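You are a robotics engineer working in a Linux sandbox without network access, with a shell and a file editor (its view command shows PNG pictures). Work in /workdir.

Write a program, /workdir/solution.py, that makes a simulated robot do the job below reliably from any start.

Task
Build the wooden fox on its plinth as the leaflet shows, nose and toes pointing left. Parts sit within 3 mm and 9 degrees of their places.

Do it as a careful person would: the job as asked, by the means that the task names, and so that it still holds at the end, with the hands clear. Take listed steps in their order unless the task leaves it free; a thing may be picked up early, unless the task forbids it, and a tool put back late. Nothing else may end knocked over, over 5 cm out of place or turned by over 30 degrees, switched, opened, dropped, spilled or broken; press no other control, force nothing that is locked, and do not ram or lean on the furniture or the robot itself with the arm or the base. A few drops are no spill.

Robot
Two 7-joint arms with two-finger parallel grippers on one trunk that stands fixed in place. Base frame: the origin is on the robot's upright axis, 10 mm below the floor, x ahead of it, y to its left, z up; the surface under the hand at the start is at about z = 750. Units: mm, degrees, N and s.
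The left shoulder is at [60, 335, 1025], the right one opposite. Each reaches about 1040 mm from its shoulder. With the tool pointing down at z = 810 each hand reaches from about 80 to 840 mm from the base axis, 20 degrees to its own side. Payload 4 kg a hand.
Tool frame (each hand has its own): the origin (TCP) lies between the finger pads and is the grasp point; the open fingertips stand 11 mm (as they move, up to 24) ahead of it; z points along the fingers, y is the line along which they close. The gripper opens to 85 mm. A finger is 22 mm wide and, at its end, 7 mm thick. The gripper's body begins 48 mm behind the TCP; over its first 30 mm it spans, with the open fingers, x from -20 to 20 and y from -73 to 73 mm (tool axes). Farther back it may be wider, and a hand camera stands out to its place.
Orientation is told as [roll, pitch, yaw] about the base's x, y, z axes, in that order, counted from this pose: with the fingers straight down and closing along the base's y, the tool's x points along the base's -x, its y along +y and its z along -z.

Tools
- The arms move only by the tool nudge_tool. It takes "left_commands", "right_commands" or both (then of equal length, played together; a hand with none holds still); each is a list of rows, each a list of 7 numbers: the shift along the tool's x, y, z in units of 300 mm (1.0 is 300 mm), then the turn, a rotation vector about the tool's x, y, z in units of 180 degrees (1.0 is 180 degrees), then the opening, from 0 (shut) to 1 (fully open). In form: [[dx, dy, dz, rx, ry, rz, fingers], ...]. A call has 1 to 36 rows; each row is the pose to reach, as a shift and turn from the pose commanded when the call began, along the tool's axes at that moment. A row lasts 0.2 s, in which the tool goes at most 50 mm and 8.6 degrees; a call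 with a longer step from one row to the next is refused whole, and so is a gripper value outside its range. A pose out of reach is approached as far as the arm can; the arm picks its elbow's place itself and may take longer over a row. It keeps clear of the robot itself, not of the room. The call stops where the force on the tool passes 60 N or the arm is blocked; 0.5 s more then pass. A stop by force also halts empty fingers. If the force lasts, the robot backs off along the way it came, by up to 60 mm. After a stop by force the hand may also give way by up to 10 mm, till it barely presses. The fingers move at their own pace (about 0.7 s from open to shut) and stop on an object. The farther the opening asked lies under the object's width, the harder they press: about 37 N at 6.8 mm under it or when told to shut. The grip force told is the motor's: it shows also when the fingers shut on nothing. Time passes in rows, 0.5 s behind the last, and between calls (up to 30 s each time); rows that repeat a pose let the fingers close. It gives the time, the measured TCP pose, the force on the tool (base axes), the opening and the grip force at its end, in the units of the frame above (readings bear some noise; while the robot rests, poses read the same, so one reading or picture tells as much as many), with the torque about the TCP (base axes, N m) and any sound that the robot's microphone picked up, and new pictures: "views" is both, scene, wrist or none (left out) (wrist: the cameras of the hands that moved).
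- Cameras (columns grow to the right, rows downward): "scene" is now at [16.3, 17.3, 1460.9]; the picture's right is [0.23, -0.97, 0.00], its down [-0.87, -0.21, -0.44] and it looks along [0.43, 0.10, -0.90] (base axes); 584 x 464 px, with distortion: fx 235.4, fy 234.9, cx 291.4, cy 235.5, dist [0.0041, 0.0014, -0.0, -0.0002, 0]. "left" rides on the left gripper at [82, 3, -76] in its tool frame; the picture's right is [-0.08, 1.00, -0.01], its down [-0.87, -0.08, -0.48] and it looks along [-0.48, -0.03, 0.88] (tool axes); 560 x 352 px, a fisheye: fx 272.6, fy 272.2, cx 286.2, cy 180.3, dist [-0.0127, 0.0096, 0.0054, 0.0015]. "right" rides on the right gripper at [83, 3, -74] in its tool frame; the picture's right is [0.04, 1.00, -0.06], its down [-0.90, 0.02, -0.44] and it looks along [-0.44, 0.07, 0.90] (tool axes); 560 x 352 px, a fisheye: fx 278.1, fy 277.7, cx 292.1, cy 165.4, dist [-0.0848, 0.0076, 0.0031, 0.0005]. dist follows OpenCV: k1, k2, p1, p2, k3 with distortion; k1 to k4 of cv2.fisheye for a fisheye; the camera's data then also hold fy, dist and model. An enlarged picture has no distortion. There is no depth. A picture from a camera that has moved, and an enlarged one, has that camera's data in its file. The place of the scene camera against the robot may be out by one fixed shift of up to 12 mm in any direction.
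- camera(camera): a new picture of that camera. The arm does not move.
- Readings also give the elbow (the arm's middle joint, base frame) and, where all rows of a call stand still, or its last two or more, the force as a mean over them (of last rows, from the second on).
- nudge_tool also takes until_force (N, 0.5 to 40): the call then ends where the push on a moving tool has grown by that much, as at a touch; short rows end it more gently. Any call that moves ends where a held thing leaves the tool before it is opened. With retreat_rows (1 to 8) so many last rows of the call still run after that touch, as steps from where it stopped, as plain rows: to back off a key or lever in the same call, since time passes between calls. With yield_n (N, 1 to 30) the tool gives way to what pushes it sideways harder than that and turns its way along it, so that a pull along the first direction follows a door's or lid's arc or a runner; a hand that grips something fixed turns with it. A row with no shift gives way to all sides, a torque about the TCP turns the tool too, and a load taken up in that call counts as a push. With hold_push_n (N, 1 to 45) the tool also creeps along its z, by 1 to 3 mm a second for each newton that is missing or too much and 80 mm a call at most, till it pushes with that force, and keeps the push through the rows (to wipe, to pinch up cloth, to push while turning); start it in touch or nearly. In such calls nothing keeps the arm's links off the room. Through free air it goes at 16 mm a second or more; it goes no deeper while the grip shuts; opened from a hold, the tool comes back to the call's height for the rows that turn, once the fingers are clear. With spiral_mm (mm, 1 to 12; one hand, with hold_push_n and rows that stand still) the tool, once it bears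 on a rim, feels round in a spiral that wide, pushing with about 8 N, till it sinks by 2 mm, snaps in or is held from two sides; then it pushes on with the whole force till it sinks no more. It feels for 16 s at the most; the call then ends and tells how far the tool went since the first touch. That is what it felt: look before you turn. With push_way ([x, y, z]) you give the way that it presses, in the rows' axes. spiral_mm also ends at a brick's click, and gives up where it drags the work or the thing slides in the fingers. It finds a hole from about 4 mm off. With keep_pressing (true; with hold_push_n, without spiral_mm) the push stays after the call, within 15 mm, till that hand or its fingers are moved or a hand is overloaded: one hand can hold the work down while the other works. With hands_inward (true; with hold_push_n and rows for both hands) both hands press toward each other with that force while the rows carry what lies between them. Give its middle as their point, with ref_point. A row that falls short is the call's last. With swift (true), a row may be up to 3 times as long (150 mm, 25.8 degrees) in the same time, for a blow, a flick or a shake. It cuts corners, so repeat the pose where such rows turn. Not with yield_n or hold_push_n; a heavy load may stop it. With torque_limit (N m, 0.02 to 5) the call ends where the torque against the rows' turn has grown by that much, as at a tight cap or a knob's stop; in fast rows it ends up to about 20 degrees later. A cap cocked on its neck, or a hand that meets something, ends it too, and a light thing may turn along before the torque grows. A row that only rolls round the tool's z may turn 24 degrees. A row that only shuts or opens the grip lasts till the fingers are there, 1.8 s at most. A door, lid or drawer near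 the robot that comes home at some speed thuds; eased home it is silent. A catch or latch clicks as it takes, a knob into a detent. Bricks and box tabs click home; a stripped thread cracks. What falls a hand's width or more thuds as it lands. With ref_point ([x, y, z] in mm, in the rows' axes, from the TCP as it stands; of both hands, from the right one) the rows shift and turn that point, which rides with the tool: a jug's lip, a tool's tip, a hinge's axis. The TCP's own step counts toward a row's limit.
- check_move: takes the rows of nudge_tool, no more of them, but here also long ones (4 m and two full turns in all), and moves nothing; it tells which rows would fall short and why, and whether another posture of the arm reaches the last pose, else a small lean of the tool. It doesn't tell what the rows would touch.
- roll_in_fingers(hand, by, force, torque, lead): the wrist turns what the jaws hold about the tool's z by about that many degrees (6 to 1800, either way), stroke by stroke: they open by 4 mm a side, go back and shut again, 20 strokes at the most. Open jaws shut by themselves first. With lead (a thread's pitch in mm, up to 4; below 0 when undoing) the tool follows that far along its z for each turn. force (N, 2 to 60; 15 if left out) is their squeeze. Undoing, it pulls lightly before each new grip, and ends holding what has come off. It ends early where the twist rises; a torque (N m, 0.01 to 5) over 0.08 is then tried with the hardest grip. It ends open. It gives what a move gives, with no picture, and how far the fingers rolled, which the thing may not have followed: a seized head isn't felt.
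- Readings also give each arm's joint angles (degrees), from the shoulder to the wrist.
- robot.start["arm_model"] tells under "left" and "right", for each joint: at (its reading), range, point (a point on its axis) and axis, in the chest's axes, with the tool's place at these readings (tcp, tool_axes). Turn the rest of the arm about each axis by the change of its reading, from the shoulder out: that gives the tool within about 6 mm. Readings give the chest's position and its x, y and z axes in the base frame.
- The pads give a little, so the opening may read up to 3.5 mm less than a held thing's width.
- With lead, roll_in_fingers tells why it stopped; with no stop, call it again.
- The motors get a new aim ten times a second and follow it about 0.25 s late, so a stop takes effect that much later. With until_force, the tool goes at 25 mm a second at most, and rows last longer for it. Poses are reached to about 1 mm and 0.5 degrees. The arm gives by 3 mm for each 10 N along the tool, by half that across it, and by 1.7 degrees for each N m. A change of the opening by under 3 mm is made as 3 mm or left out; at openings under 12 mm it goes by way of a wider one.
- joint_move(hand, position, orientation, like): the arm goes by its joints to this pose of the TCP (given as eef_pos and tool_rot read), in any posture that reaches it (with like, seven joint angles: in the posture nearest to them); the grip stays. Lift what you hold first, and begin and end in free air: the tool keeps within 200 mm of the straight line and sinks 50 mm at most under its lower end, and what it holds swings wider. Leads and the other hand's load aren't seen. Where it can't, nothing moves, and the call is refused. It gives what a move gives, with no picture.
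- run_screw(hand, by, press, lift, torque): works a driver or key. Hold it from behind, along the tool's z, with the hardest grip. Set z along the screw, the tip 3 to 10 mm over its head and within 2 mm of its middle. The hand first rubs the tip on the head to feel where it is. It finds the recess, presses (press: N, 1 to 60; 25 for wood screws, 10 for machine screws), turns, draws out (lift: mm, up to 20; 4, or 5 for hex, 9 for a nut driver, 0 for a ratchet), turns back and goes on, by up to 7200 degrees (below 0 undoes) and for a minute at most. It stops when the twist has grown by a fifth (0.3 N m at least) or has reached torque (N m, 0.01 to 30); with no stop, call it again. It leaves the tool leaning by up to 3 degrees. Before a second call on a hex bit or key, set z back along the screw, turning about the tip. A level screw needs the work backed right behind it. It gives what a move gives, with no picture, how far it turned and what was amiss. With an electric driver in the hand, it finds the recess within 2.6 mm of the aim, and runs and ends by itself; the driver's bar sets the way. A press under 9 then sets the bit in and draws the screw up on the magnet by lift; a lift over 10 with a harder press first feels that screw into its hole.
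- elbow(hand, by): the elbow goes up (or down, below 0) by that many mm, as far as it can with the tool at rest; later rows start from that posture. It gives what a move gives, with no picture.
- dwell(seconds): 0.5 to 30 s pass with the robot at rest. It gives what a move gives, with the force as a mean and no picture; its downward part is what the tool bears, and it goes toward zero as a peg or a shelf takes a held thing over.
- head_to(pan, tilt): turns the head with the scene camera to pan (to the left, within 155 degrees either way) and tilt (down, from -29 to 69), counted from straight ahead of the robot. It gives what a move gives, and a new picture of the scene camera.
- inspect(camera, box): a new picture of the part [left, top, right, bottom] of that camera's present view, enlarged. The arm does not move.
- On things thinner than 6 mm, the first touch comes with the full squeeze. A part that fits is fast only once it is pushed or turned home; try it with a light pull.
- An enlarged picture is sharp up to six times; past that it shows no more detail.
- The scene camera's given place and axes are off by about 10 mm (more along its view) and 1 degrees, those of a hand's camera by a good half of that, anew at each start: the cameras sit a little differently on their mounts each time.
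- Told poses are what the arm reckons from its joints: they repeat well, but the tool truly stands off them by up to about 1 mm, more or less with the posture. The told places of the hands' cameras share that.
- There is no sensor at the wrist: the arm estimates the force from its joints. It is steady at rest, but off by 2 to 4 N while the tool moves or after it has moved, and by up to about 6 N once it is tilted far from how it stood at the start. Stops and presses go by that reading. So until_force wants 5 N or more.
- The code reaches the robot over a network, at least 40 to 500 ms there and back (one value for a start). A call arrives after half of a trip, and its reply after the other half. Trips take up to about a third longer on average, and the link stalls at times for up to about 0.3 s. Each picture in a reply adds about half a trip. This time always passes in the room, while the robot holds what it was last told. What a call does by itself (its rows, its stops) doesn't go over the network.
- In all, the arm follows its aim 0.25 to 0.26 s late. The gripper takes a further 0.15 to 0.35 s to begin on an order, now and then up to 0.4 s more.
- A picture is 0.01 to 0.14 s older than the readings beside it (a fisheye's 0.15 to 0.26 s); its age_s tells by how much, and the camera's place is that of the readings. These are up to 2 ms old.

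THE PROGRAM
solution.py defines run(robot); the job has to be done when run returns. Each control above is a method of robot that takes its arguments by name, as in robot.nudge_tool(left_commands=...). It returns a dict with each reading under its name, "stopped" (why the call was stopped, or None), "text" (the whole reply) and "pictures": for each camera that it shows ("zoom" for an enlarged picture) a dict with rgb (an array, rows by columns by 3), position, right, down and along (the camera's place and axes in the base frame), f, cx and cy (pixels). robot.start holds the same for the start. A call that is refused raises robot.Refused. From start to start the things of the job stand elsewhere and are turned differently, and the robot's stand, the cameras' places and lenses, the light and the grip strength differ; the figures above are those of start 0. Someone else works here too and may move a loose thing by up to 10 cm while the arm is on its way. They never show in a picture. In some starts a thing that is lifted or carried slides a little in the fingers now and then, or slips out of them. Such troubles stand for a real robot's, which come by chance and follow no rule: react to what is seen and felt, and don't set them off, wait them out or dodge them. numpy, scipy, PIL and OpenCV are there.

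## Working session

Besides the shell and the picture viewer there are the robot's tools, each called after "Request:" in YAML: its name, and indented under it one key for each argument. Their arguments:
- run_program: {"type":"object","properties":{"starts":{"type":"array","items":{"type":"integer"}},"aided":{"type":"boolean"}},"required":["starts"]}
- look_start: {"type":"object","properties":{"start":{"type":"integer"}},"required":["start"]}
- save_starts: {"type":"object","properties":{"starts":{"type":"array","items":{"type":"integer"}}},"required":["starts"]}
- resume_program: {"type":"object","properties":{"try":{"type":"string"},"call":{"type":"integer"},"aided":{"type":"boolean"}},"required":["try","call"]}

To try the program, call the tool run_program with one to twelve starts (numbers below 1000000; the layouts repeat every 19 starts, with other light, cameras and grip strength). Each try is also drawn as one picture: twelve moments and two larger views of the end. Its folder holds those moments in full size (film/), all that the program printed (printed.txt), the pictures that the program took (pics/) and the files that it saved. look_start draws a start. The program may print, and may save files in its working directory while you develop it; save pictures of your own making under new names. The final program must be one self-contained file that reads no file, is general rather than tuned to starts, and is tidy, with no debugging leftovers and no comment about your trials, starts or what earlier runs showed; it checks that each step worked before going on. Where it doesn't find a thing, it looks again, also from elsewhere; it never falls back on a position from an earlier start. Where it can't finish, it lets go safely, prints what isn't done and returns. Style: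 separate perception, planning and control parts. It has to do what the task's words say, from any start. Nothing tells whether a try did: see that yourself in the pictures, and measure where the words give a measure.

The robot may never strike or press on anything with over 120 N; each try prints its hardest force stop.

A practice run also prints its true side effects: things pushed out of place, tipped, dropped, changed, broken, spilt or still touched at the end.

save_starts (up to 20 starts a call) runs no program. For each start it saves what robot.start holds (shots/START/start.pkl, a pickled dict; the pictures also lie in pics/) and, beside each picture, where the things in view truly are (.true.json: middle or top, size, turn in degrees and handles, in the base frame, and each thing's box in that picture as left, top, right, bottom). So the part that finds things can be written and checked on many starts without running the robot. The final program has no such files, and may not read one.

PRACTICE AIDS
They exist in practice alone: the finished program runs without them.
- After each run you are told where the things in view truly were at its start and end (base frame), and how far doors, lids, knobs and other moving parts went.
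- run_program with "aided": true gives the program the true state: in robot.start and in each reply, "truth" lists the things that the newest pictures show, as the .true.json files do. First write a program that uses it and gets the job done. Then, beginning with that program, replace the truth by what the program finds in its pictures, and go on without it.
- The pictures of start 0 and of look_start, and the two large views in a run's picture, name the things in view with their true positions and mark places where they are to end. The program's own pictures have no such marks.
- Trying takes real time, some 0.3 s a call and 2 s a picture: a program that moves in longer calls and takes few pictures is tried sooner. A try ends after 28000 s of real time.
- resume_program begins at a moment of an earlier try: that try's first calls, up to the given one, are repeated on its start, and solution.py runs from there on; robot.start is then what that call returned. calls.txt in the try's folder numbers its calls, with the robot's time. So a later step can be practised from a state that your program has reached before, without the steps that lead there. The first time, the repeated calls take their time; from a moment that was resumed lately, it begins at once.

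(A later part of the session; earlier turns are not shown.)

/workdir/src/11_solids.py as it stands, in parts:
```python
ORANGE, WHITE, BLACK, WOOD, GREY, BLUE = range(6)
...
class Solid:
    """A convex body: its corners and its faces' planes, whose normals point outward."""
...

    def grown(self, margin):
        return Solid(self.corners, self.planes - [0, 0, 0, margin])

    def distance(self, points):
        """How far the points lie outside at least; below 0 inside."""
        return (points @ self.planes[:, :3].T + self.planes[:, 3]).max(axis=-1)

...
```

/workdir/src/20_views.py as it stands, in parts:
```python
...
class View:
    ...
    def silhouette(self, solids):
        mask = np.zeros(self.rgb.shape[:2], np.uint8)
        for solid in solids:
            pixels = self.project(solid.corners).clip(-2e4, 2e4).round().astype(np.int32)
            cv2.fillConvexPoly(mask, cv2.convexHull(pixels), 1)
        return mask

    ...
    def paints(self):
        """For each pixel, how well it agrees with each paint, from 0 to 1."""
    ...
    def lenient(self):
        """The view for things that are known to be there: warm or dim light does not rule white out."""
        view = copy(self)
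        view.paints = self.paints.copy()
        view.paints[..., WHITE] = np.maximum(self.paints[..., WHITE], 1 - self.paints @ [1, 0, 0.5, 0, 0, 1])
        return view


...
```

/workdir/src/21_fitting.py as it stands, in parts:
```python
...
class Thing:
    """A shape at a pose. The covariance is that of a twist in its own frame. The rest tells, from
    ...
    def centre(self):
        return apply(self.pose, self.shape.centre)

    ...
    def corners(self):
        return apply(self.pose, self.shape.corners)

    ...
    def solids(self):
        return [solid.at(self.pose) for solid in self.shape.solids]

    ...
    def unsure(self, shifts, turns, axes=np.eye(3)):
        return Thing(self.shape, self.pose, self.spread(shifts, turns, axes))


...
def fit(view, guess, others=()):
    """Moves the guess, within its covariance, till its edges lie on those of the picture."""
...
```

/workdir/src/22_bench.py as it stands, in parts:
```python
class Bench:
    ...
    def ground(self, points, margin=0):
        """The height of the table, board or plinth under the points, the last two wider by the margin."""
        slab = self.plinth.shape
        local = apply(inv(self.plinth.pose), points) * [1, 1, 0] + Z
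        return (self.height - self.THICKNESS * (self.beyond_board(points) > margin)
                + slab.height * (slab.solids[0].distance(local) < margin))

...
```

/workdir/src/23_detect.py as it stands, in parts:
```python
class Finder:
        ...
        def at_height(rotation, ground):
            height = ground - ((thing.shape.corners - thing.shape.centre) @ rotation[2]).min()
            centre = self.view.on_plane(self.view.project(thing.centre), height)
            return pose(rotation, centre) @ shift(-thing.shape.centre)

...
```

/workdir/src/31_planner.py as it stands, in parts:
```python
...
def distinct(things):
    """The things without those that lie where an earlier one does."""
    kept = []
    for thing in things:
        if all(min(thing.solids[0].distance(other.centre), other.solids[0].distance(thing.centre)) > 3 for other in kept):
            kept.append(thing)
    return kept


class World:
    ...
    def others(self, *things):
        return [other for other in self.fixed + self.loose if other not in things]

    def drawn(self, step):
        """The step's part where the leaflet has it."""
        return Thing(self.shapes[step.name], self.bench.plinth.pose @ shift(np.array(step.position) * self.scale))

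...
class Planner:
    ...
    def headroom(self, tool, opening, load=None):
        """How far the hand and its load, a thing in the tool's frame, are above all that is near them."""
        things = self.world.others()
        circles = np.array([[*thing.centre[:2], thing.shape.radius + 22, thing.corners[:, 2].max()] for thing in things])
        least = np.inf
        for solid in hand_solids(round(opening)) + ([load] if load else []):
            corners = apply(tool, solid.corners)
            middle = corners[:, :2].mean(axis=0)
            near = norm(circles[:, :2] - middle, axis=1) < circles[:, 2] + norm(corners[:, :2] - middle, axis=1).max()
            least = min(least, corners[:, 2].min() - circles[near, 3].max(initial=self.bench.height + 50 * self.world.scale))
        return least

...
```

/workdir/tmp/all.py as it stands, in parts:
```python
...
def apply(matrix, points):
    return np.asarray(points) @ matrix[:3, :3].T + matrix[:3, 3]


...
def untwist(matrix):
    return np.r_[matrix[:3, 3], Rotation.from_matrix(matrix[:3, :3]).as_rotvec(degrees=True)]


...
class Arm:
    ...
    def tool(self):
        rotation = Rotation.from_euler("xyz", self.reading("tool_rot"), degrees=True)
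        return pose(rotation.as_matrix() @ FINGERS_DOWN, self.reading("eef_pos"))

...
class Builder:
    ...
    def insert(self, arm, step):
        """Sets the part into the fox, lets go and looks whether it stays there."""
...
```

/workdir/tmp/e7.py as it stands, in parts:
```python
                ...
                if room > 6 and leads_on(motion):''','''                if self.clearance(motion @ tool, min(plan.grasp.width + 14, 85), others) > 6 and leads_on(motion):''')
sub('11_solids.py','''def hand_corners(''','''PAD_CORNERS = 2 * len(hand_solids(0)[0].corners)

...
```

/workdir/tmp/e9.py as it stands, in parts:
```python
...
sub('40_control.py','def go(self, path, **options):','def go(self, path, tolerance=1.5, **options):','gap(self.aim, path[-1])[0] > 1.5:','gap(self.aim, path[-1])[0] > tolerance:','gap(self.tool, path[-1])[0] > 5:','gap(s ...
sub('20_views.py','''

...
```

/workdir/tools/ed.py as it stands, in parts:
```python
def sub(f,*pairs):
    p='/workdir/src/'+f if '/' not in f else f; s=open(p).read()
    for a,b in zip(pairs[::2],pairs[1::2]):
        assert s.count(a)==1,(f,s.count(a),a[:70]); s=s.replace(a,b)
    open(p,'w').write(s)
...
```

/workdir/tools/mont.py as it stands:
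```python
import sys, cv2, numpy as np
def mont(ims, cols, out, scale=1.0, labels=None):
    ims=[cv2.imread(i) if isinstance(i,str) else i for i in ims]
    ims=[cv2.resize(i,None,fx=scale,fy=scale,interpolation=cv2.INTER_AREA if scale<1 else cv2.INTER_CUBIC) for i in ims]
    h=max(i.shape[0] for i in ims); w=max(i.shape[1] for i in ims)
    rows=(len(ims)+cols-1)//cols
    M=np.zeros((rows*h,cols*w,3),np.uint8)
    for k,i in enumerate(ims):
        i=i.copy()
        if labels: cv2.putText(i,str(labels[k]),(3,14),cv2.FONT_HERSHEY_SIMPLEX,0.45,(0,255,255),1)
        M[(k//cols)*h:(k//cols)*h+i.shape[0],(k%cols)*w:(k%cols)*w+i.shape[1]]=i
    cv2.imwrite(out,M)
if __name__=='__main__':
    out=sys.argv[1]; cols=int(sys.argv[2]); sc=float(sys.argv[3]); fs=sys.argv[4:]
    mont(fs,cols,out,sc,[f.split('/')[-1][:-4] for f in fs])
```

```bash
cd /workdir && ls runs | head -30 | tr '\n' ' '; ls runs/020_start12/pics | head -8; ls runs/001*/ runs/001*/pics | head -40 | tr '\n' ' '; awk 'length>120{print FILENAME": "$0}' src/*.py
```

```text
015_start0 015_start1 015_start11 015_start7 016_start0 016_start11 016_start2 016_start3 016_start4 016_start7 017_start0 017_start11 017_start5 017_start7 017_start8 017_start9 018_start11 018_start13 018_start15 018_start16 018_start18 018_start6 019_start13 020_start10 020_start12 020_start14 020_start17 020_start18 020_start2 020_start4 000_left.json
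000_left.png
000_right.json
000_right.png
000_scene.json
000_scene.png
001_left.json
001_left.png
src/21_fitting.py:         return max(rough, fit(view, Thing(guess.shape, rough.pose, covariance / 9), others), key=lambda thing: thing.match)
src/22_bench.py:             terms += [(apply(seen, top) * scale - apply(expected, top * scale)) / (0.3 + np.array([1, 1, 6]) * far ** 2),
src/23_detect.py:         hints = [Thing(hint.shape, hint.pose) for hint in self.hints if (self.view.silhouette(hint.solids) & patch).any()]
src/23_detect.py:         flat = max((fit(self.view, Thing(thing.shape, at_height(level, ground)).unsure((1.5, 1.5, 0.4), (0.15, 0.15, 3)),
src/23_detect.py:             ranked += [(best[k], shape, turns[k], spots[scores[k].argmax()] - middles[k]) for k in np.argsort(-best)[:5 * most]]
src/23_detect.py:             if score > 30 * magnification and len(chosen) < most and len(alike) < most / 2 and min(alike, default=180) > 25:
src/31_planner.py:         if all(min(thing.solids[0].distance(other.centre), other.solids[0].distance(thing.centre)) > 3 for other in kept):
src/31_planner.py:             return min((solid.corners.mean(axis=0) for solid in thing.solids[1:]), key=lambda at: norm(at - drawn[:3, 3]))
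src/31_planner.py:         circles = np.array([[*thing.centre[:2], thing.shape.radius + 22, thing.corners[:, 2].max()] for thing in things])
src/31_planner.py:             least = min(least, corners[:, 2].min() - circles[near, 3].max(initial=self.bench.height + 50 * self.world.scale))
src/31_planner.py:             needed = maximum_filter1d([tool[2, 3] + self.MARGIN - self.headroom(tool, opening, load) for tool in path], 3)ls: cannot access 'runs/001*/': No such file or directory
ls: cannot access 'runs/001*/pics': No such file or directory
```

```bash
cd /workdir && ls runs/020_start12/pics | grep scene.png | head -4; ls shots | tr '\n' ' '; df -h . | tail -1; python3 tools/mont.py tmp/a.png 2 1 $(for s in 12 18; do ls runs/020_start$s/pics/*scene.png | sed -n 2p; done); ls tmp/*.png ref* 2>/dev/null | head -20
```

```text
000_scene.png
012_scene.png
0 1 10 1000 100007 11 12 13 14 15 16 17 18 19 2 20 26 3 30 38 4 49 5 6 7 8 9 /dev/vda        252G  7.4G   74G  10% /
tmp/a.png
tmp/b.png
```

View /workdir/tmp/a.png

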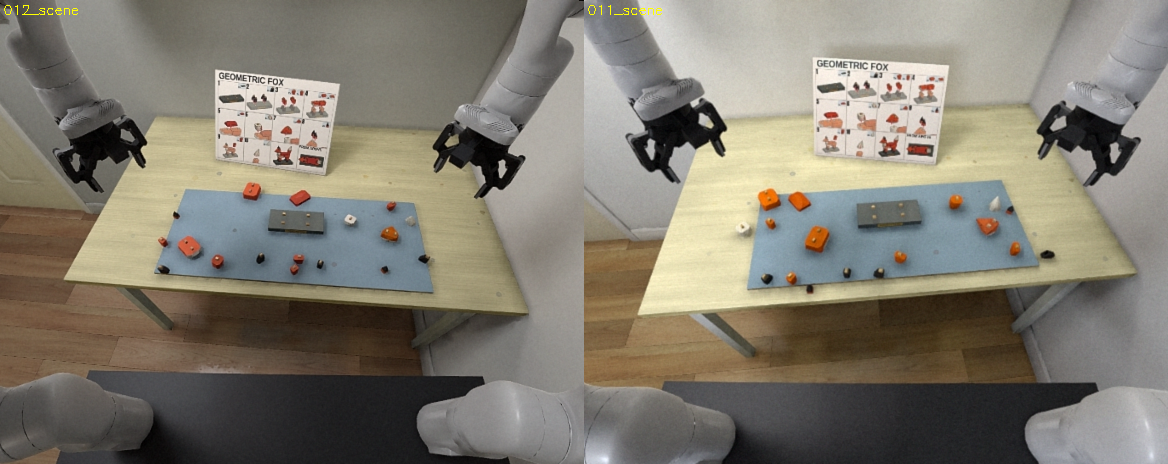

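```bash
cd /workdir && python3 - <<'E'
import glob,cv2,numpy as np,re
by={}
for d in sorted(glob.glob('runs/*')): by[int(d.split('start')[1])]=d
ims=[]
ref=None
for s,d in sorted(by.items()):
    im=cv2.imread(sorted(glob.glob(d+'/pics/*scene.png'))[1]); top=im[:200].astype(int)
    if ref is None:
        r=cv2.imread(sorted(glob.glob(by[18]+'/pics/*scene.png'))[1]); 
        H=cv2.getPerspectiveTransform(np.float32([[229,58],[365,66],[352,166],[229,157]]),np.float32([[0,0],[130,0],[130,100],[0,100]])); ref=cv2.cvtColor(cv2.warpPerspective(r,H,(130,100)),cv2.COLOR_BGR2GRAY)
    g=cv2.cvtColor(im,cv2.COLOR_BGR2GRAY); best=(-1,None)
    m=cv2.matchTemplate(cv2.GaussianBlur(g[:230],(0,0),2),cv2.GaussianBlur(ref,(0,0),2),cv2.TM_CCOEFF_NORMED); y,x=np.unravel_index(m.argmax(),m.shape)
    for sh in (-.15,0,.15):
        W=np.float32([[1,0,x],[sh,1,y-65*sh],[0,0,1]])
        try:
            for k in (11,5,1): c,W=cv2.findTransformECC(ref,g,W,cv2.MOTION_HOMOGRAPHY,(3,100,1e-5),None,k)
            if c>best[0]: best=(c,W)
        except cv2.error: pass
    c,W=best
    o=cv2.warpPerspective(im,W@np.diag([.5,.5,1]),(260,200),flags=cv2.WARP_INVERSE_MAP|cv2.INTER_CUBIC) if W is not None else cv2.resize(im[20:220,160:420],(260,200))
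    cv2.putText(o,f'{s} {c:.2f}',(170,14),0,.5,(255,0,0),2); ims.append(o)
ims+=[0*ims[0]]*(-len(ims)%5)
cv2.imwrite('tmp/a.png',np.vstack([np.hstack(ims[i:i+5]) for i in range(0,len(ims),5)]))
E
```

```text
(no output)
```

View /workdir/tmp/a.png

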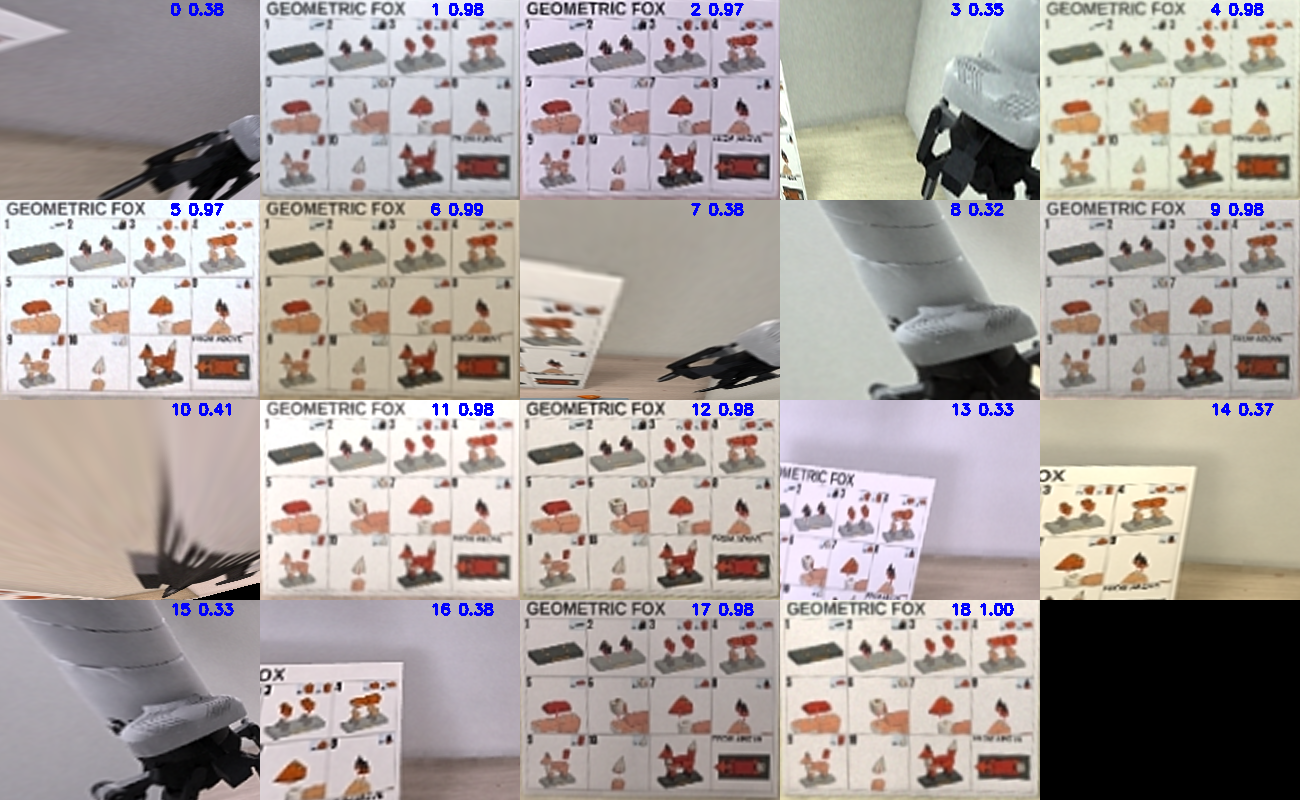

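```bash
cd /workdir && python3 - <<'E'
import glob,cv2,numpy as np,sys
by={}
for d in sorted(glob.glob('runs/*')): by[int(d.split('start')[1])]=d
ims=[cv2.resize(cv2.imread(sorted(glob.glob(by[s]+'/pics/*scene.png'))[1])[45:195,170:410],None,fx=1.4,fy=1.4,interpolation=cv2.INTER_CUBIC) for s in (0,3,7,8,10,13,14,15,16)]
cv2.imwrite('tmp/a.png',np.vstack([np.hstack(ims[i:i+3]) for i in range(0,9,3)]))
sys.path.insert(0,'tools')
from ed import *
sub('11_solids.py','''    def grown(self, margin):
        return Solid(self.corners, self.planes - [0, 0, 0, margin])

''','')
sub('20_views.py','''        view.paints[..., WHITE] = np.maximum(self.paints[..., WHITE], 1 - self.paints @ [1, 0, 0.5, 0, 0, 1])
''','''        unlike = self.paints[..., [ORANGE, BLUE, BLACK]] @ [1, 1, 0.5]
        view.paints[..., WHITE] = np.maximum(self.paints[..., WHITE], 1 - unlike)
''')
sub('21_fitting.py','''        return max(rough, fit(view, Thing(guess.shape, rough.pose, covariance / 9), others), key=lambda thing: thing.match)
''','''        fine = fit(view, Thing(guess.shape, rough.pose, covariance / 9), others)
        return max(rough, fine, key=lambda thing: thing.match)
''')
sub('22_bench.py','''            terms += [(apply(seen, top) * scale - apply(expected, top * scale)) / (0.3 + np.array([1, 1, 6]) * far ** 2),
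                      untwist(inv(expected) @ seen)[3:] / [far, far, 0.2]]
''','''            miss = apply(seen, top) * scale - apply(expected, top * scale)
            terms += [miss / (0.3 + np.array([1, 1, 6]) * far ** 2),
                      untwist(inv(expected) @ seen)[3:] / [far, far, 0.2]]
''')
sub('23_detect.py','''        hints = [Thing(hint.shape, hint.pose) for hint in self.hints if (self.view.silhouette(hint.solids) & patch).any()]
''','''        hints = [hint for hint in self.hints if (self.view.silhouette(hint.solids) & patch).any()]
''','''        flat = max((fit(self.view, Thing(thing.shape, at_height(level, ground)).unsure((1.5, 1.5, 0.4), (0.15, 0.15, 3)),
                        self.known) for ground in {self.bench.ground(thing.centre, margin) for margin in (-6, 6)}),
                   key=lambda fitted: fitted.match)
''','''        grounds = {self.bench.ground(thing.centre, margin) for margin in (-6, 6)}
        guesses = [Thing(thing.shape, at_height(level, ground)) for ground in grounds]
        flat = max((fit(self.view, guess.unsure((1.5, 1.5, 0.4), (0.15, 0.15, 3)), self.known) for guess in guesses),
                   key=lambda fitted: fitted.match)
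''','''            ranked += [(best[k], shape, turns[k], spots[scores[k].argmax()] - middles[k]) for k in np.argsort(-best)[:5 * most]]
''','''            ranked += [(best[k] / magnification, shape, turns[k], spots[scores[k].argmax()] - middles[k])
                       for k in np.argsort(-best)[:5 * most]]
''','score > 30 * magnification and','score > 30 and')
sub('31_planner.py','''    kept = []
    for thing in things:
        if all(min(thing.solids[0].distance(other.centre), other.solids[0].distance(thing.centre)) > 3 for other in kept):
''','''    def apart(a, b):
        return a.solids[0].distance(b.centre) > 3 and b.solids[0].distance(a.centre) > 3

    kept = []
    for thing in things:
        if all(apart(thing, other) for other in kept):
''','''            return min((solid.corners.mean(axis=0) for solid in thing.solids[1:]), key=lambda at: norm(at - drawn[:3, 3]))
''','''            middles = [solid.corners.mean(axis=0) for solid in thing.solids[1:]]
            return min(middles, key=lambda middle: norm(middle - drawn[:3, 3]))
''','''        things = self.world.others()
        circles = np.array([[*thing.centre[:2], thing.shape.radius + 22, thing.corners[:, 2].max()] for thing in things])
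        least = np.inf
''','''        circles = np.array([[*thing.centre[:2], thing.shape.radius + 22, thing.corners[:, 2].max()]
                            for thing in self.world.others()])
        least, top_of_unseen = np.inf, self.bench.height + 50 * self.world.scale
''','initial=self.bench.height + 50 * self.world.scale))','initial=top_of_unseen))',
'''            needed = maximum_filter1d([tool[2, 3] + self.MARGIN - self.headroom(tool, opening, load) for tool in path], 3)
''','''            grazing = [tool[2, 3] - self.headroom(tool, opening, load) for tool in path]
            needed = maximum_filter1d(grazing, 3) + self.MARGIN
''')
E
awk 'length>120{print FILENAME": "$0}' src/*.py; tools/build.sh; rm -rf runs/015* runs/016_start{0,11,2,4,7}
```

```text
2080 solution.py
```

View /workdir/tmp/a.png

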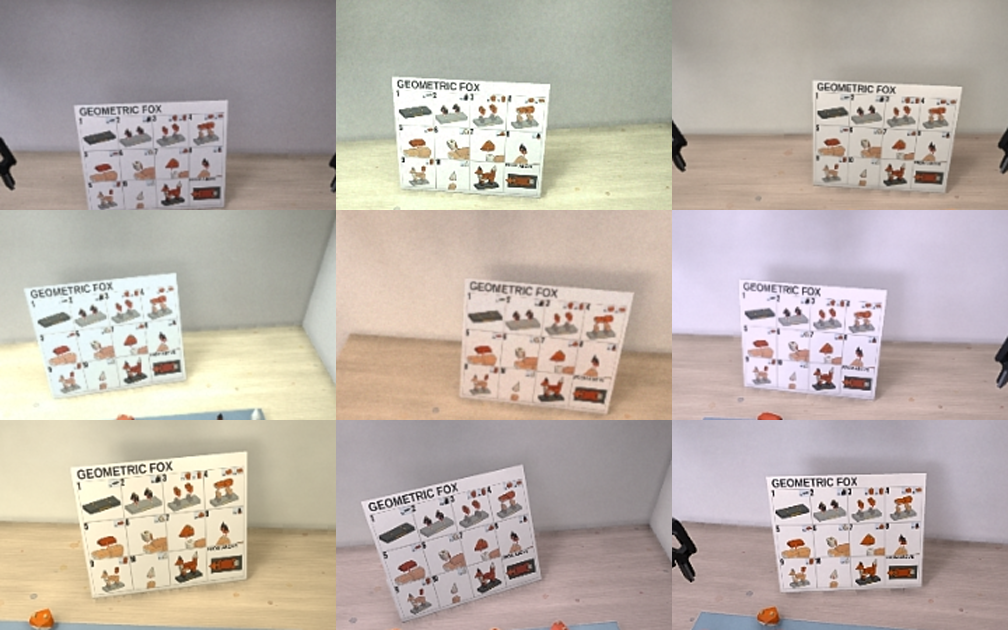

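Request:
run_program:
  starts: [2013,2014,2015,2016,2017,2018,2019,2020,2021,2022,2023,2026]

```text
start 2013: the program ran to its end; ended at 917 s after 617 calls; force stops 0; side effects: none; picture: runs/021_start2013/film.png
truly, at the start (base frame, mm): black paw middle [408.0, 287.0, 755.0], turned 155.0 degrees; black paw middle [424.0, 2.0, 755.0], turned -105.0 degrees; black paw middle [428.0, 83.0, 755.0], turned 171.0 degrees; black paw middle [487.0, -463.0, 737.0], turned -89.0 degrees; foreleg block middle [579.0, 310.0, 757.0], turned -118.0 degrees; foreleg block middle [404.0, 223.0, 757.0], turned 147.0 degrees; thigh block middle [496.0, -366.0, 757.0], turned 172.0 degrees; thigh block middle [468.0, -55.0, 757.0], turned 62.0 degrees; chest block middle [532.0, 171.0, 755.0], turned 163.0 degrees; haunch block middle [676.0, 336.0, 755.0], turned 30.0 degrees; back block middle [676.0, 245.0, 749.0], turned 40.0 degrees; neck block middle [568.0, 389.0, 746.0], turned 45.0 degrees; fox head middle [581.0, -306.0, 757.0], turned -138.0 degrees; fox ear middle [383.0, 177.0, 746.0], turned 90.0 degrees; fox ear middle [638.0, -391.0, 755.0], turned 142.0 degrees; tail block middle [657.0, -226.0, 763.0], turned -178.0 degrees
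truly, at the end (base frame, mm): black paw middle [599.0, 19.0, 776.0], turned -85.0 degrees; black paw middle [636.0, 23.0, 776.0], turned -85.0 degrees; black paw middle [643.0, -58.0, 776.0], turned -85.0 degrees; black paw middle [607.0, -62.0, 776.0], turned -85.0 degrees; foreleg block middle [600.0, 14.0, 802.0], turned 95.0 degrees; foreleg block middle [637.0, 18.0, 802.0], turned -84.0 degrees; thigh block middle [607.0, -64.0, 802.0], turned -85.0 degrees; thigh block middle [644.0, -61.0, 802.0], turned -85.0 degrees; chest block middle [619.0, 10.0, 828.0], turned -85.0 degrees; haunch block middle [626.0, -59.0, 828.0], turned -85.0 degrees; back block middle [622.0, -26.0, 846.0], turned 95.0 degrees; neck block middle [618.0, 29.0, 853.0], turned -85.0 degrees; fox head middle [616.0, 45.0, 879.0], turned -85.0 degrees; fox ear middle [631.0, 32.0, 906.0], turned 95.0 degrees; fox ear middle [605.0, 30.0, 906.0], turned 95.0 degrees; tail block middle [628.0, -81.0, 861.0], turned -85.0 degrees
built 17 t 916.9 wall 1059

start 2014: the program ran to its end; ended at 836 s after 506 calls; force stops 0; side effects: none; picture: runs/021_start2014/film.png
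truly, at the start (base frame, mm): black paw middle [346.0, -57.0, 773.0], turned 174.0 degrees; black paw middle [355.0, 143.0, 773.0], turned 83.0 degrees; black paw middle [468.0, -150.0, 773.0], turned -28.0 degrees; black paw middle [322.0, -102.0, 773.0], turned 135.0 degrees; foreleg block middle [385.0, 366.0, 775.0], turned 68.0 degrees; foreleg block middle [334.0, 295.0, 775.0], turned -75.0 degrees; thigh block middle [566.0, -254.0, 775.0], turned -23.0 degrees; thigh block middle [320.0, 36.0, 775.0], turned 94.0 degrees; chest block middle [507.0, 398.0, 773.0], turned -150.0 degrees; haunch block middle [627.0, 67.0, 773.0], turned -56.0 degrees; back block middle [597.0, 313.0, 767.0], turned -125.0 degrees; neck block middle [542.0, -209.0, 773.0], turned -120.0 degrees; fox head middle [427.0, -297.0, 775.0], turned 155.0 degrees; fox ear middle [512.0, 276.0, 773.0], turned 79.0 degrees; fox ear middle [469.0, -348.0, 773.0], turned 110.0 degrees; tail block middle [411.0, 104.0, 780.0], turned -78.0 degrees
truly, at the end (base frame, mm): black paw middle [531.0, 48.0, 791.0], turned -91.0 degrees; black paw middle [530.0, -26.0, 791.0], turned -91.0 degrees; black paw middle [497.0, -25.0, 791.0], turned -91.0 degrees; black paw middle [498.0, 49.0, 791.0], turned -91.0 degrees; foreleg block middle [498.0, 44.0, 815.0], turned -91.0 degrees; foreleg block middle [531.0, 44.0, 815.0], turned -91.0 degrees; thigh block middle [497.0, -28.0, 815.0], turned -91.0 degrees; thigh block middle [530.0, -28.0, 815.0], turned -91.0 degrees; chest block middle [515.0, 38.0, 839.0], turned -91.0 degrees; haunch block middle [514.0, -25.0, 839.0], turned -91.0 degrees; back block middle [514.0, 5.0, 855.0], turned -91.0 degrees; neck block middle [515.0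, 55.0, 861.0], turned -91.0 degrees; fox head middle [516.0, 70.0, 886.0], turned -91.0 degrees; fox ear middle [503.0, 57.0, 910.0], turned 89.0 degrees; fox ear middle [528.0, 57.0, 910.0], turned -91.0 degrees; tail block middle [513.0, -45.0, 869.0], turned -91.0 degrees
built 17 t 836.0 wall 1027

start 2015: the program ran to its end; ended at 946 s after 663 calls; force stops 0; side effects: none; picture: runs/021_start2015/film.png
truly, at the start (base frame, mm): black paw middle [600.0, -28.0, 765.0], turned -52.0 degrees; black paw middle [663.0, 293.0, 765.0], turned -131.0 degrees; black paw middle [475.0, 180.0, 765.0], turned -162.0 degrees; black paw middle [490.0, 18.0, 765.0], turned 136.0 degrees; foreleg block middle [615.0, 383.0, 767.0], turned 27.0 degrees; foreleg block middle [441.0, 255.0, 767.0], turned -119.0 degrees; thigh block middle [669.0, -231.0, 767.0], turned -117.0 degrees; thigh block middle [466.0, -323.0, 758.0], turned -61.0 degrees; chest block middle [500.0, 493.0, 761.0], turned -84.0 degrees; haunch block middle [557.0, -188.0, 765.0], turned 90.0 degrees; back block middle [754.0, 341.0, 759.0], turned 123.0 degrees; neck block middle [644.0, 235.0, 765.0], turned 105.0 degrees; fox head middle [744.0, 234.0, 767.0], turned -35.0 degrees; fox ear middle [680.0, 335.0, 765.0], turned 74.0 degrees; fox ear middle [772.0, -221.0, 765.0], turned 49.0 degrees; tail block middle [691.0, -107.0, 772.0], turned -99.0 degrees
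truly, at the end (base frame, mm): black paw middle [676.0, 146.0, 783.0], turned -88.0 degrees; black paw middle [643.0, 144.0, 783.0], turned -88.0 degrees; black paw middle [646.0, 70.0, 783.0], turned -87.0 degrees; black paw middle [680.0, 72.0, 783.0], turned -87.0 degrees; foreleg block middle [644.0, 140.0, 807.0], turned -88.0 degrees; foreleg block middle [677.0, 141.0, 807.0], turned -88.0 degrees; thigh block middle [647.0, 68.0, 807.0], turned -87.0 degrees; thigh block middle [680.0, 70.0, 807.0], turned -87.0 degrees; chest block middle [661.0, 134.0, 831.0], turned -88.0 degrees; haunch block middle [663.0, 72.0, 831.0], turned -87.0 degrees; back block middle [662.0, 102.0, 848.0], turned 93.0 degrees; neck block middle [660.0, 152.0, 854.0], turned -88.0 degrees; fox head middle [660.0, 166.0, 878.0], turned -88.0 degrees; fox ear middle [672.0, 154.0, 902.0], turned -87.0 degrees; fox ear middle [648.0, 153.0, 902.0], turned -87.0 degrees; tail block middle [665.0, 52.0, 861.0], turned -87.0 degrees
built 17 t 946.1 wall 1187

start 2016: the program ran to its end; ended at 1166 s after 658 calls; force stops 0; side effects: none; picture: runs/021_start2016/film.png
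truly, at the start (base frame, mm): black paw middle [483.0, 142.0, 757.0], turned -128.0 degrees; black paw middle [362.0, 391.0, 757.0], turned 3.0 degrees; black paw middle [329.0, -50.0, 757.0], turned -169.0 degrees; black paw middle [464.0, -222.0, 757.0], turned -35.0 degrees; foreleg block middle [390.0, 168.0, 759.0], turned -36.0 degrees; foreleg block middle [512.0, -135.0, 759.0], turned 83.0 degrees; thigh block middle [514.0, -225.0, 759.0], turned -1.0 degrees; thigh block middle [468.0, -128.0, 759.0], turned -50.0 degrees; chest block middle [350.0, 87.0, 757.0], turned 75.0 degrees; haunch block middle [566.0, 376.0, 757.0], turned -107.0 degrees; back block middle [536.0, 233.0, 750.0], turned 55.0 degrees; neck block middle [311.0, 363.0, 757.0], turned 1.0 degrees; fox head middle [635.0, -302.0, 759.0], turned -125.0 degrees; fox ear middle [408.0, 312.0, 757.0], turned 154.0 degrees; fox ear middle [438.0, -266.0, 757.0], turned -164.0 degrees; tail block middle [560.0, -188.0, 766.0], turned -37.0 degrees
truly, at the end (base frame, mm): black paw middle [500.0, 67.0, 778.0], turned -85.0 degrees; black paw middle [538.0, 70.0, 778.0], turned -85.0 degrees; black paw middle [507.0, -18.0, 778.0], turned -85.0 degrees; black paw middle [545.0, -15.0, 778.0], turned -86.0 degrees; foreleg block middle [501.0, 62.0, 806.0], turned 95.0 degrees; foreleg block middle [539.0, 65.0, 806.0], turned -85.0 degrees; thigh block middle [508.0, -20.0, 806.0], turned -85.0 degrees; thigh block middle [546.0, -17.0, 806.0], turned -85.0 degrees; chest block middle [520.0, 57.0, 833.0], turned -85.0 degrees; haunch block middle [527.0, -15.0, 833.0], turned -85.0 degrees; back block middle [524.0, 19.0, 852.0], turned -85.0 degrees; neck block middle [519.0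, 76.0, 859.0], turned -85.0 degrees; fox head middle [517.0, 93.0, 886.0], turned -85.0 degrees; fox ear middle [505.0, 77.0, 914.0], turned -85.0 degrees; fox ear middle [532.0, 80.0, 914.0], turned -85.0 degrees; tail block middle [529.0, -37.0, 867.0], turned -85.0 degrees
built 17 t 1166.2 wall 1289

start 2017: the program ran to its end; ended at 984 s after 543 calls; force stops 0; side effects: none; picture: runs/021_start2017/film.png
truly, at the start (base frame, mm): black paw middle [462.0, 354.0, 765.0], turned -37.0 degrees; black paw middle [339.0, 95.0, 765.0], turned 47.0 degrees; black paw middle [420.0, 159.0, 765.0], turned -71.0 degrees; black paw middle [531.0, -114.0, 765.0], turned -29.0 degrees; foreleg block middle [399.0, 266.0, 767.0], turned 132.0 degrees; foreleg block middle [343.0, 145.0, 767.0], turned 40.0 degrees; thigh block middle [527.0, -326.0, 767.0], turned -111.0 degrees; thigh block middle [377.0, -121.0, 767.0], turned 169.0 degrees; chest block middle [418.0, -374.0, 765.0], turned -43.0 degrees; haunch block middle [326.0, 323.0, 765.0], turned -57.0 degrees; back block middle [668.0, 51.0, 758.0], turned 129.0 degrees; neck block middle [352.0, 239.0, 765.0], turned -158.0 degrees; fox head middle [573.0, 413.0, 767.0], turned -118.0 degrees; fox ear middle [503.0, 143.0, 765.0], turned 32.0 degrees; fox ear middle [600.0, -317.0, 765.0], turned -102.0 degrees; tail block middle [567.0, -189.0, 773.0], turned -112.0 degrees
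truly, at the end (base frame, mm): black paw middle [568.0, 58.0, 785.0], turned -85.0 degrees; black paw middle [538.0, -26.0, 785.0], turned -86.0 degrees; black paw middle [575.0, -23.0, 785.0], turned -86.0 degrees; black paw middle [532.0, 55.0, 785.0], turned -85.0 degrees; foreleg block middle [532.0, 50.0, 811.0], turned -85.0 degrees; foreleg block middle [569.0, 53.0, 811.0], turned 95.0 degrees; thigh block middle [575.0, -25.0, 811.0], turned -86.0 degrees; thigh block middle [539.0, -28.0, 811.0], turned -86.0 degrees; chest block middle [551.0, 45.0, 838.0], turned -85.0 degrees; haunch block middle [557.0, -23.0, 838.0], turned -86.0 degrees; back block middle [554.0, 9.0, 855.0], turned 94.0 degrees; neck block middle [550.0, 64.0, 862.0], turned -85.0 degrees; fox head middle [549.0, 80.0, 888.0], turned -85.0 degrees; fox ear middle [537.0, 65.0, 915.0], turned 95.0 degrees; fox ear middle [563.0, 68.0, 915.0], turned 95.0 degrees; tail block middle [558.0, -45.0, 870.0], turned -86.0 degrees
built 17 t 983.3 wall 1183

start 2018: the program ran to its end; ended at 902 s after 637 calls; force stops 0; side effects: none; picture: runs/021_start2018/film.png
truly, at the start (base frame, mm): black paw middle [425.0, 350.0, 756.0], turned 150.0 degrees; black paw middle [403.0, 424.0, 756.0], turned -104.0 degrees; black paw middle [431.0, -54.0, 756.0], turned 138.0 degrees; black paw middle [388.0, -28.0, 756.0], turned -166.0 degrees; foreleg block middle [483.0, 421.0, 758.0], turned 49.0 degrees; foreleg block middle [428.0, 302.0, 758.0], turned -107.0 degrees; thigh block middle [565.0, -269.0, 758.0], turned 32.0 degrees; thigh block middle [431.0, -231.0, 758.0], turned -105.0 degrees; chest block middle [377.0, 190.0, 755.0], turned -87.0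 degrees; haunch block middle [576.0, -341.0, 756.0], turned 138.0 degrees; back block middle [647.0, 218.0, 750.0], turned -66.0 degrees; neck block middle [496.0, 359.0, 756.0], turned -137.0 degrees; fox head middle [645.0, 376.0, 758.0], turned -130.0 degrees; fox ear middle [428.0, 76.0, 756.0], turned 112.0 degrees; fox ear middle [501.0, -331.0, 756.0], turned 108.0 degrees; tail block middle [583.0, -165.0, 764.0], turned -123.0 degrees
truly, at the end (base frame, mm): black paw middle [564.0, -12.0, 776.0], turned -94.0 degrees; black paw middle [606.0, 65.0, 776.0], turned -94.0 degrees; black paw middle [570.0, 68.0, 776.0], turned -94.0 degrees; black paw middle [600.0, -15.0, 776.0], turned -94.0 degrees; foreleg block middle [570.0, 63.0, 802.0], turned 86.0 degrees; foreleg block middle [606.0, 61.0, 802.0], turned -94.0 degrees; thigh block middle [600.0, -18.0, 802.0], turned -94.0 degrees; thigh block middle [564.0, -15.0, 802.0], turned -94.0 degrees; chest block middle [587.0, 55.0, 828.0], turned -94.0 degrees; haunch block middle [583.0, -13.0, 828.0], turned -95.0 degrees; back block middle [585.0, 19.0, 846.0], turned 86.0 degrees; neck block middle [589.0, 74.0, 852.0], turned -94.0 degrees; fox head middle [590.0, 90.0, 879.0], turned -94.0 degrees; fox ear middle [577.0, 78.0, 905.0], turned 86.0 degrees; fox ear middle [602.0, 76.0, 905.0], turned 86.0 degrees; tail block middle [581.0, -35.0, 861.0], turned -94.0 degrees
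built 17 t 901.9 wall 1105

start 2019: the program ran to its end; ended at 890 s after 586 calls; force stops 0; side effects: none; picture: runs/021_start2019/film.png
truly, at the start (base frame, mm): black paw middle [401.0, -6.0, 774.0], turned 125.0 degrees; black paw middle [375.0, -145.0, 774.0], turned 25.0 degrees; black paw middle [495.0, -152.0, 774.0], turned 27.0 degrees; black paw middle [377.0, -240.0, 774.0], turned -145.0 degrees; foreleg block middle [327.0, 249.0, 776.0], turned 86.0 degrees; foreleg block middle [353.0, -8.0, 776.0], turned -120.0 degrees; thigh block middle [422.0, -392.0, 776.0], turned 120.0 degrees; thigh block middle [600.0, -424.0, 776.0], turned 116.0 degrees; chest block middle [542.0, 363.0, 771.0], turned 95.0 degrees; haunch block middle [592.0, -316.0, 774.0], turned 93.0 degrees; back block middle [621.0, 196.0, 767.0], turned 30.0 degrees; neck block middle [476.0, 233.0, 774.0], turned 86.0 degrees; fox head middle [668.0, 130.0, 776.0], turned -169.0 degrees; fox ear middle [447.0, 120.0, 774.0], turned -16.0 degrees; fox ear middle [590.0, -383.0, 774.0], turned -166.0 degrees; tail block middle [619.0, -246.0, 782.0], turned -24.0 degrees
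truly, at the end (base frame, mm): black paw middle [584.0, 6.0, 795.0], turned -85.0 degrees; black paw middle [553.0, -82.0, 795.0], turned -85.0 degrees; black paw middle [591.0, -78.0, 795.0], turned -85.0 degrees; black paw middle [546.0, 2.0, 795.0], turned -85.0 degrees; foreleg block middle [546.0, -3.0, 822.0], turned -85.0 degrees; foreleg block middle [584.0, 0.0, 822.0], turned 95.0 degrees; thigh block middle [554.0, -84.0, 822.0], turned -85.0 degrees; thigh block middle [592.0, -81.0, 822.0], turned -85.0 degrees; chest block middle [566.0, -8.0, 849.0], turned -85.0 degrees; haunch block middle [573.0, -79.0, 849.0], turned -85.0 degrees; back block middle [570.0, -46.0, 868.0], turned 95.0 degrees; neck block middle [565.0, 12.0, 875.0], turned -85.0 degrees; fox head middle [563.0, 28.0, 902.0], turned -84.0 degrees; fox ear middle [551.0, 13.0, 929.0], turned -84.0 degrees; fox ear middle [578.0, 16.0, 929.0], turned -84.0 degrees; tail block middle [575.0, -102.0, 883.0], turned -85.0 degrees
built 17 t 889.6 wall 1048

start 2020: the program ran to its end; ended at 3806 s after 1930 calls; force stops 0; side effects: none; picture: runs/021_start2020/film.png
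truly, at the start (base frame, mm): black paw middle [409.0, 319.0, 758.0], turned -69.0 degrees; black paw middle [426.0, 19.0, 758.0], turned -121.0 degrees; black paw middle [390.0, 21.0, 758.0], turned 78.0 degrees; black paw middle [416.0, -215.0, 758.0], turned 98.0 degrees; foreleg block middle [522.0, 147.0, 760.0], turned 75.0 degrees; foreleg block middle [371.0, 318.0, 760.0], turned -75.0 degrees; thigh block middle [568.0, -287.0, 760.0], turned -80.0 degrees; thigh block middle [391.0, -59.0, 760.0], turned 45.0 degrees; chest block middle [373.0, 154.0, 758.0], turned -128.0 degrees; haunch block middle [641.0, 196.0, 758.0], turned 97.0 degrees; back block middle [685.0, -76.0, 751.0], turned -105.0 degrees; neck block middle [422.0, 229.0, 758.0], turned -157.0 degrees; fox head middle [689.0, -438.0, 760.0], turned 71.0 degrees; fox ear middle [577.0, 177.0, 758.0], turned -22.0 degrees; fox ear middle [680.0, -305.0, 758.0], turned 163.0 degrees; tail block middle [620.0, -237.0, 766.0], turned 113.0 degrees
truly, at the end (base frame, mm): black paw middle [571.0, -90.0, 777.0], turned -87.0 degrees; black paw middle [603.0, -9.0, 777.0], turned -87.0 degrees; black paw middle [567.0, -11.0, 777.0], turned -87.0 degrees; black paw middle [607.0, -88.0, 777.0], turned -87.0 degrees; foreleg block middle [568.0, -15.0, 803.0], turned -87.0 degrees; foreleg block middle [603.0, -14.0, 803.0], turned -87.0 degrees; thigh block middle [571.0, -93.0, 803.0], turned -87.0 degrees; thigh block middle [607.0, -91.0, 803.0], turned -87.0 degrees; chest block middle [586.0, -21.0, 829.0], turned -87.0 degrees; haunch block middle [589.0, -89.0, 829.0], turned -87.0 degrees; back block middle [587.0, -57.0, 847.0], turned -88.0 degrees; neck block middle [585.0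, -2.0, 853.0], turned -87.0 degrees; fox head middle [585.0, 13.0, 879.0], turned -87.0 degrees; fox ear middle [598.0, 0.0, 905.0], turned -87.0 degrees; fox ear middle [573.0, -1.0, 905.0], turned -87.0 degrees; tail block middle [590.0, -111.0, 861.0], turned -87.0 degrees
built 16 t 3805.9 wall 4547

start 2021: the program ran to its end; ended at 734 s after 530 calls; force stops 0; side effects: none; picture: runs/021_start2021/film.png
truly, at the start (base frame, mm): black paw middle [378.0, -26.0, 769.0], turned 70.0 degrees; black paw middle [364.0, 192.0, 769.0], turned 7.0 degrees; black paw middle [479.0, -144.0, 769.0], turned 153.0 degrees; black paw middle [333.0, -102.0, 769.0], turned -91.0 degrees; foreleg block middle [475.0, 355.0, 771.0], turned 72.0 degrees; foreleg block middle [341.0, -160.0, 771.0], turned 52.0 degrees; thigh block middle [505.0, -366.0, 771.0], turned -110.0 degrees; thigh block middle [418.0, -132.0, 771.0], turned -121.0 degrees; chest block middle [632.0, -14.0, 769.0], turned -24.0 degrees; haunch block middle [515.0, 244.0, 769.0], turned 11.0 degrees; back block middle [646.0, 126.0, 763.0], turned 112.0 degrees; neck block middle [453.0, 116.0, 769.0], turned -57.0 degrees; fox head middle [653.0, -299.0, 771.0], turned -129.0 degrees; fox ear middle [304.0, 72.0, 753.0], turned -45.0 degrees; fox ear middle [419.0, -292.0, 769.0], turned 38.0 degrees; tail block middle [565.0, -217.0, 777.0], turned -114.0 degrees
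truly, at the end (base frame, mm): black paw middle [517.0, 23.0, 788.0], turned -90.0 degrees; black paw middle [517.0, -53.0, 788.0], turned -90.0 degrees; black paw middle [551.0, -53.0, 788.0], turned -90.0 degrees; black paw middle [551.0, 23.0, 788.0], turned -90.0 degrees; foreleg block middle [517.0, 18.0, 813.0], turned 90.0 degrees; foreleg block middle [551.0, 18.0, 813.0], turned 90.0 degrees; thigh block middle [517.0, -56.0, 813.0], turned -90.0 degrees; thigh block middle [551.0, -56.0, 813.0], turned -90.0 degrees; chest block middle [534.0, 12.0, 837.0], turned -90.0 degrees; haunch block middle [534.0, -53.0, 837.0], turned -90.0 degrees; back block middle [534.0, -22.0, 854.0], turned 90.0 degrees; neck block middle [535.0, 30.0, 860.0], turned -90.0 degrees; fox head middle [535.0, 45.0, 885.0], turned -90.0 degrees; fox ear middle [522.0, 33.0, 910.0], turned 90.0 degrees; fox ear middle [547.0, 33.0, 910.0], turned -90.0 degrees; tail block middle [534.0, -74.0, 868.0], turned -90.0 degrees
built 17 t 734.3 wall 933

start 2022: the program ran to its end; ended at 909 s after 589 calls; force stops 0; side effects: none; picture: runs/021_start2022/film.png
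truly, at the start (base frame, mm): black paw middle [532.0, 251.0, 757.0], turned -158.0 degrees; black paw middle [449.0, 182.0, 757.0], turned -105.0 degrees; black paw middle [516.0, -68.0, 757.0], turned 169.0 degrees; black paw middle [528.0, -152.0, 757.0], turned 123.0 degrees; foreleg block middle [429.0, 121.0, 750.0], turned 91.0 degrees; foreleg block middle [516.0, 115.0, 759.0], turned 49.0 degrees; thigh block middle [511.0, -222.0, 759.0], turned 74.0 degrees; thigh block middle [549.0, -124.0, 759.0], turned -14.0 degrees; chest block middle [604.0, 319.0, 757.0], turned -17.0 degrees; haunch block middle [630.0, -256.0, 757.0], turned 53.0 degrees; back block middle [704.0, 300.0, 751.0], turned 51.0 degrees; neck block middle [411.0, 451.0, 757.0], turned 82.0 degrees; fox head middle [735.0, 142.0, 759.0], turned -15.0 degrees; fox ear middle [517.0, 368.0, 757.0], turned -92.0 degrees; fox ear middle [765.0, -132.0, 757.0], turned 177.0 degrees; tail block middle [685.0, -79.0, 765.0], turned -142.0 degrees
truly, at the end (base frame, mm): black paw middle [642.0, 70.0, 776.0], turned -83.0 degrees; black paw middle [634.0, 145.0, 776.0], turned -84.0 degrees; black paw middle [676.0, 74.0, 776.0], turned -83.0 degrees; black paw middle [667.0, 149.0, 776.0], turned -83.0 degrees; foreleg block middle [668.0, 144.0, 800.0], turned 96.0 degrees; foreleg block middle [634.0, 140.0, 800.0], turned 96.0 degrees; thigh block middle [643.0, 67.0, 800.0], turned -83.0 degrees; thigh block middle [676.0, 71.0, 800.0], turned -84.0 degrees; chest block middle [652.0, 136.0, 825.0], turned -84.0 degrees; haunch block middle [659.0, 72.0, 825.0], turned -83.0 degrees; back block middle [656.0, 103.0, 841.0], turned -84.0 degrees; neck block middle [650.0,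 154.0, 847.0], turned -84.0 degrees; fox head middle [649.0, 168.0, 872.0], turned -83.0 degrees; fox ear middle [638.0, 154.0, 896.0], turned 97.0 degrees; fox ear middle [662.0, 157.0, 896.0], turned 96.0 degrees; tail block middle [662.0, 52.0, 855.0], turned -83.0 degrees
built 17 t 908.9 wall 1138

start 2023: the program ran to its end; ended at 920 s after 512 calls; force stops 0; side effects: none; picture: runs/021_start2023/film.png
truly, at the start (base frame, mm): black paw middle [302.0, 359.0, 763.0], turned -155.0 degrees; black paw middle [317.0, 303.0, 763.0], turned -63.0 degrees; black paw middle [325.0, -78.0, 763.0], turned -158.0 degrees; black paw middle [458.0, -128.0, 763.0], turned 118.0 degrees; foreleg block middle [284.0, 142.0, 756.0], turned -81.0 degrees; foreleg block middle [464.0, 172.0, 765.0], turned -104.0 degrees; thigh block middle [394.0, -329.0, 765.0], turned -64.0 degrees; thigh block middle [331.0, -306.0, 765.0], turned -147.0 degrees; chest block middle [311.0, 32.0, 763.0], turned 20.0 degrees; haunch block middle [471.0, -310.0, 763.0], turned -37.0 degrees; back block middle [569.0, 175.0, 756.0], turned -167.0 degrees; neck block middle [519.0, -192.0, 763.0], turned -160.0 degrees; fox head middle [641.0, 77.0, 759.0], turned 165.0 degrees; fox ear middle [380.0, 84.0, 763.0], turned -142.0 degrees; fox ear middle [438.0, -385.0, 763.0], turned 100.0 degrees; tail block middle [382.0, 274.0, 771.0], turned 91.0 degrees
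truly, at the end (base frame, mm): black paw middle [486.0, 35.0, 782.0], turned -88.0 degrees; black paw middle [525.0, -44.0, 782.0], turned -87.0 degrees; black paw middle [489.0, -45.0, 782.0], turned -87.0 degrees; black paw middle [521.0, 36.0, 782.0], turned -87.0 degrees; foreleg block middle [522.0, 31.0, 808.0], turned 93.0 degrees; foreleg block middle [486.0, 30.0, 808.0], turned -87.0 degrees; thigh block middle [489.0, -47.0, 808.0], turned -88.0 degrees; thigh block middle [525.0, -46.0, 808.0], turned -88.0 degrees; chest block middle [504.0, 24.0, 834.0], turned -88.0 degrees; haunch block middle [507.0, -43.0, 834.0], turned -88.0 degrees; back block middle [506.0, -11.0, 852.0], turned -88.0 degrees; neck block middle [504.0, 43.0, 858.0], turned -88.0 degrees; fox head middle [503.0, 59.0, 884.0], turned -88.0 degrees; fox ear middle [516.0, 46.0, 910.0], turned 92.0 degrees; fox ear middle [491.0, 45.0, 910.0], turned -88.0 degrees; tail block middle [508.0, -65.0, 866.0], turned -88.0 degrees
built 17 t 919.8 wall 1096

start 2026: the program ran to its end; ended at 777 s after 546 calls; force stops 0; side effects: none; picture: runs/021_start2026/film.png
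truly, at the start (base frame, mm): black paw middle [429.0, 351.0, 755.0], turned 87.0 degrees; black paw middle [471.0, 82.0, 755.0], turned -45.0 degrees; black paw middle [480.0, -397.0, 755.0], turned -126.0 degrees; black paw middle [458.0, -92.0, 755.0], turned 159.0 degrees; foreleg block middle [433.0, -17.0, 757.0], turned -52.0 degrees; foreleg block middle [520.0, 375.0, 757.0], turned -124.0 degrees; thigh block middle [675.0, -334.0, 757.0], turned -61.0 degrees; thigh block middle [468.0, -29.0, 757.0], turned -92.0 degrees; chest block middle [503.0, 291.0, 755.0], turned 45.0 degrees; haunch block middle [737.0, 129.0, 755.0], turned -14.0 degrees; back block middle [716.0, -35.0, 749.0], turned 129.0 degrees; neck block middle [615.0, -193.0, 755.0], turned -33.0 degrees; fox head middle [570.0, -314.0, 757.0], turned 158.0 degrees; fox ear middle [628.0, 363.0, 755.0], turned -25.0 degrees; fox ear middle [442.0, -276.0, 755.0], turned -65.0 degrees; tail block middle [452.0, 201.0, 763.0], turned -118.0 degrees
truly, at the end (base frame, mm): black paw middle [591.0, -54.0, 774.0], turned -93.0 degrees; black paw middle [595.0, 23.0, 774.0], turned -94.0 degrees; black paw middle [625.0, -56.0, 774.0], turned -93.0 degrees; black paw middle [630.0, 21.0, 774.0], turned -93.0 degrees; foreleg block middle [630.0, 16.0, 799.0], turned 86.0 degrees; foreleg block middle [595.0, 18.0, 799.0], turned 86.0 degrees; thigh block middle [591.0, -56.0, 799.0], turned -94.0 degrees; thigh block middle [625.0, -59.0, 799.0], turned -93.0 degrees; chest block middle [612.0, 11.0, 824.0], turned -94.0 degrees; haunch block middle [608.0, -54.0, 824.0], turned -93.0 degrees; back block middle [610.0, -23.0, 841.0], turned -93.0 degrees; neck block middle [614.0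, 28.0, 847.0], turned -94.0 degrees; fox head middle [615.0, 43.0, 872.0], turned -93.0 degrees; fox ear middle [626.0, 30.0, 897.0], turned 87.0 degrees; fox ear middle [602.0, 31.0, 897.0], turned 87.0 degrees; tail block middle [607.0, -75.0, 854.0], turned -93.0 degrees
built 17 t 776.6 wall 998
```

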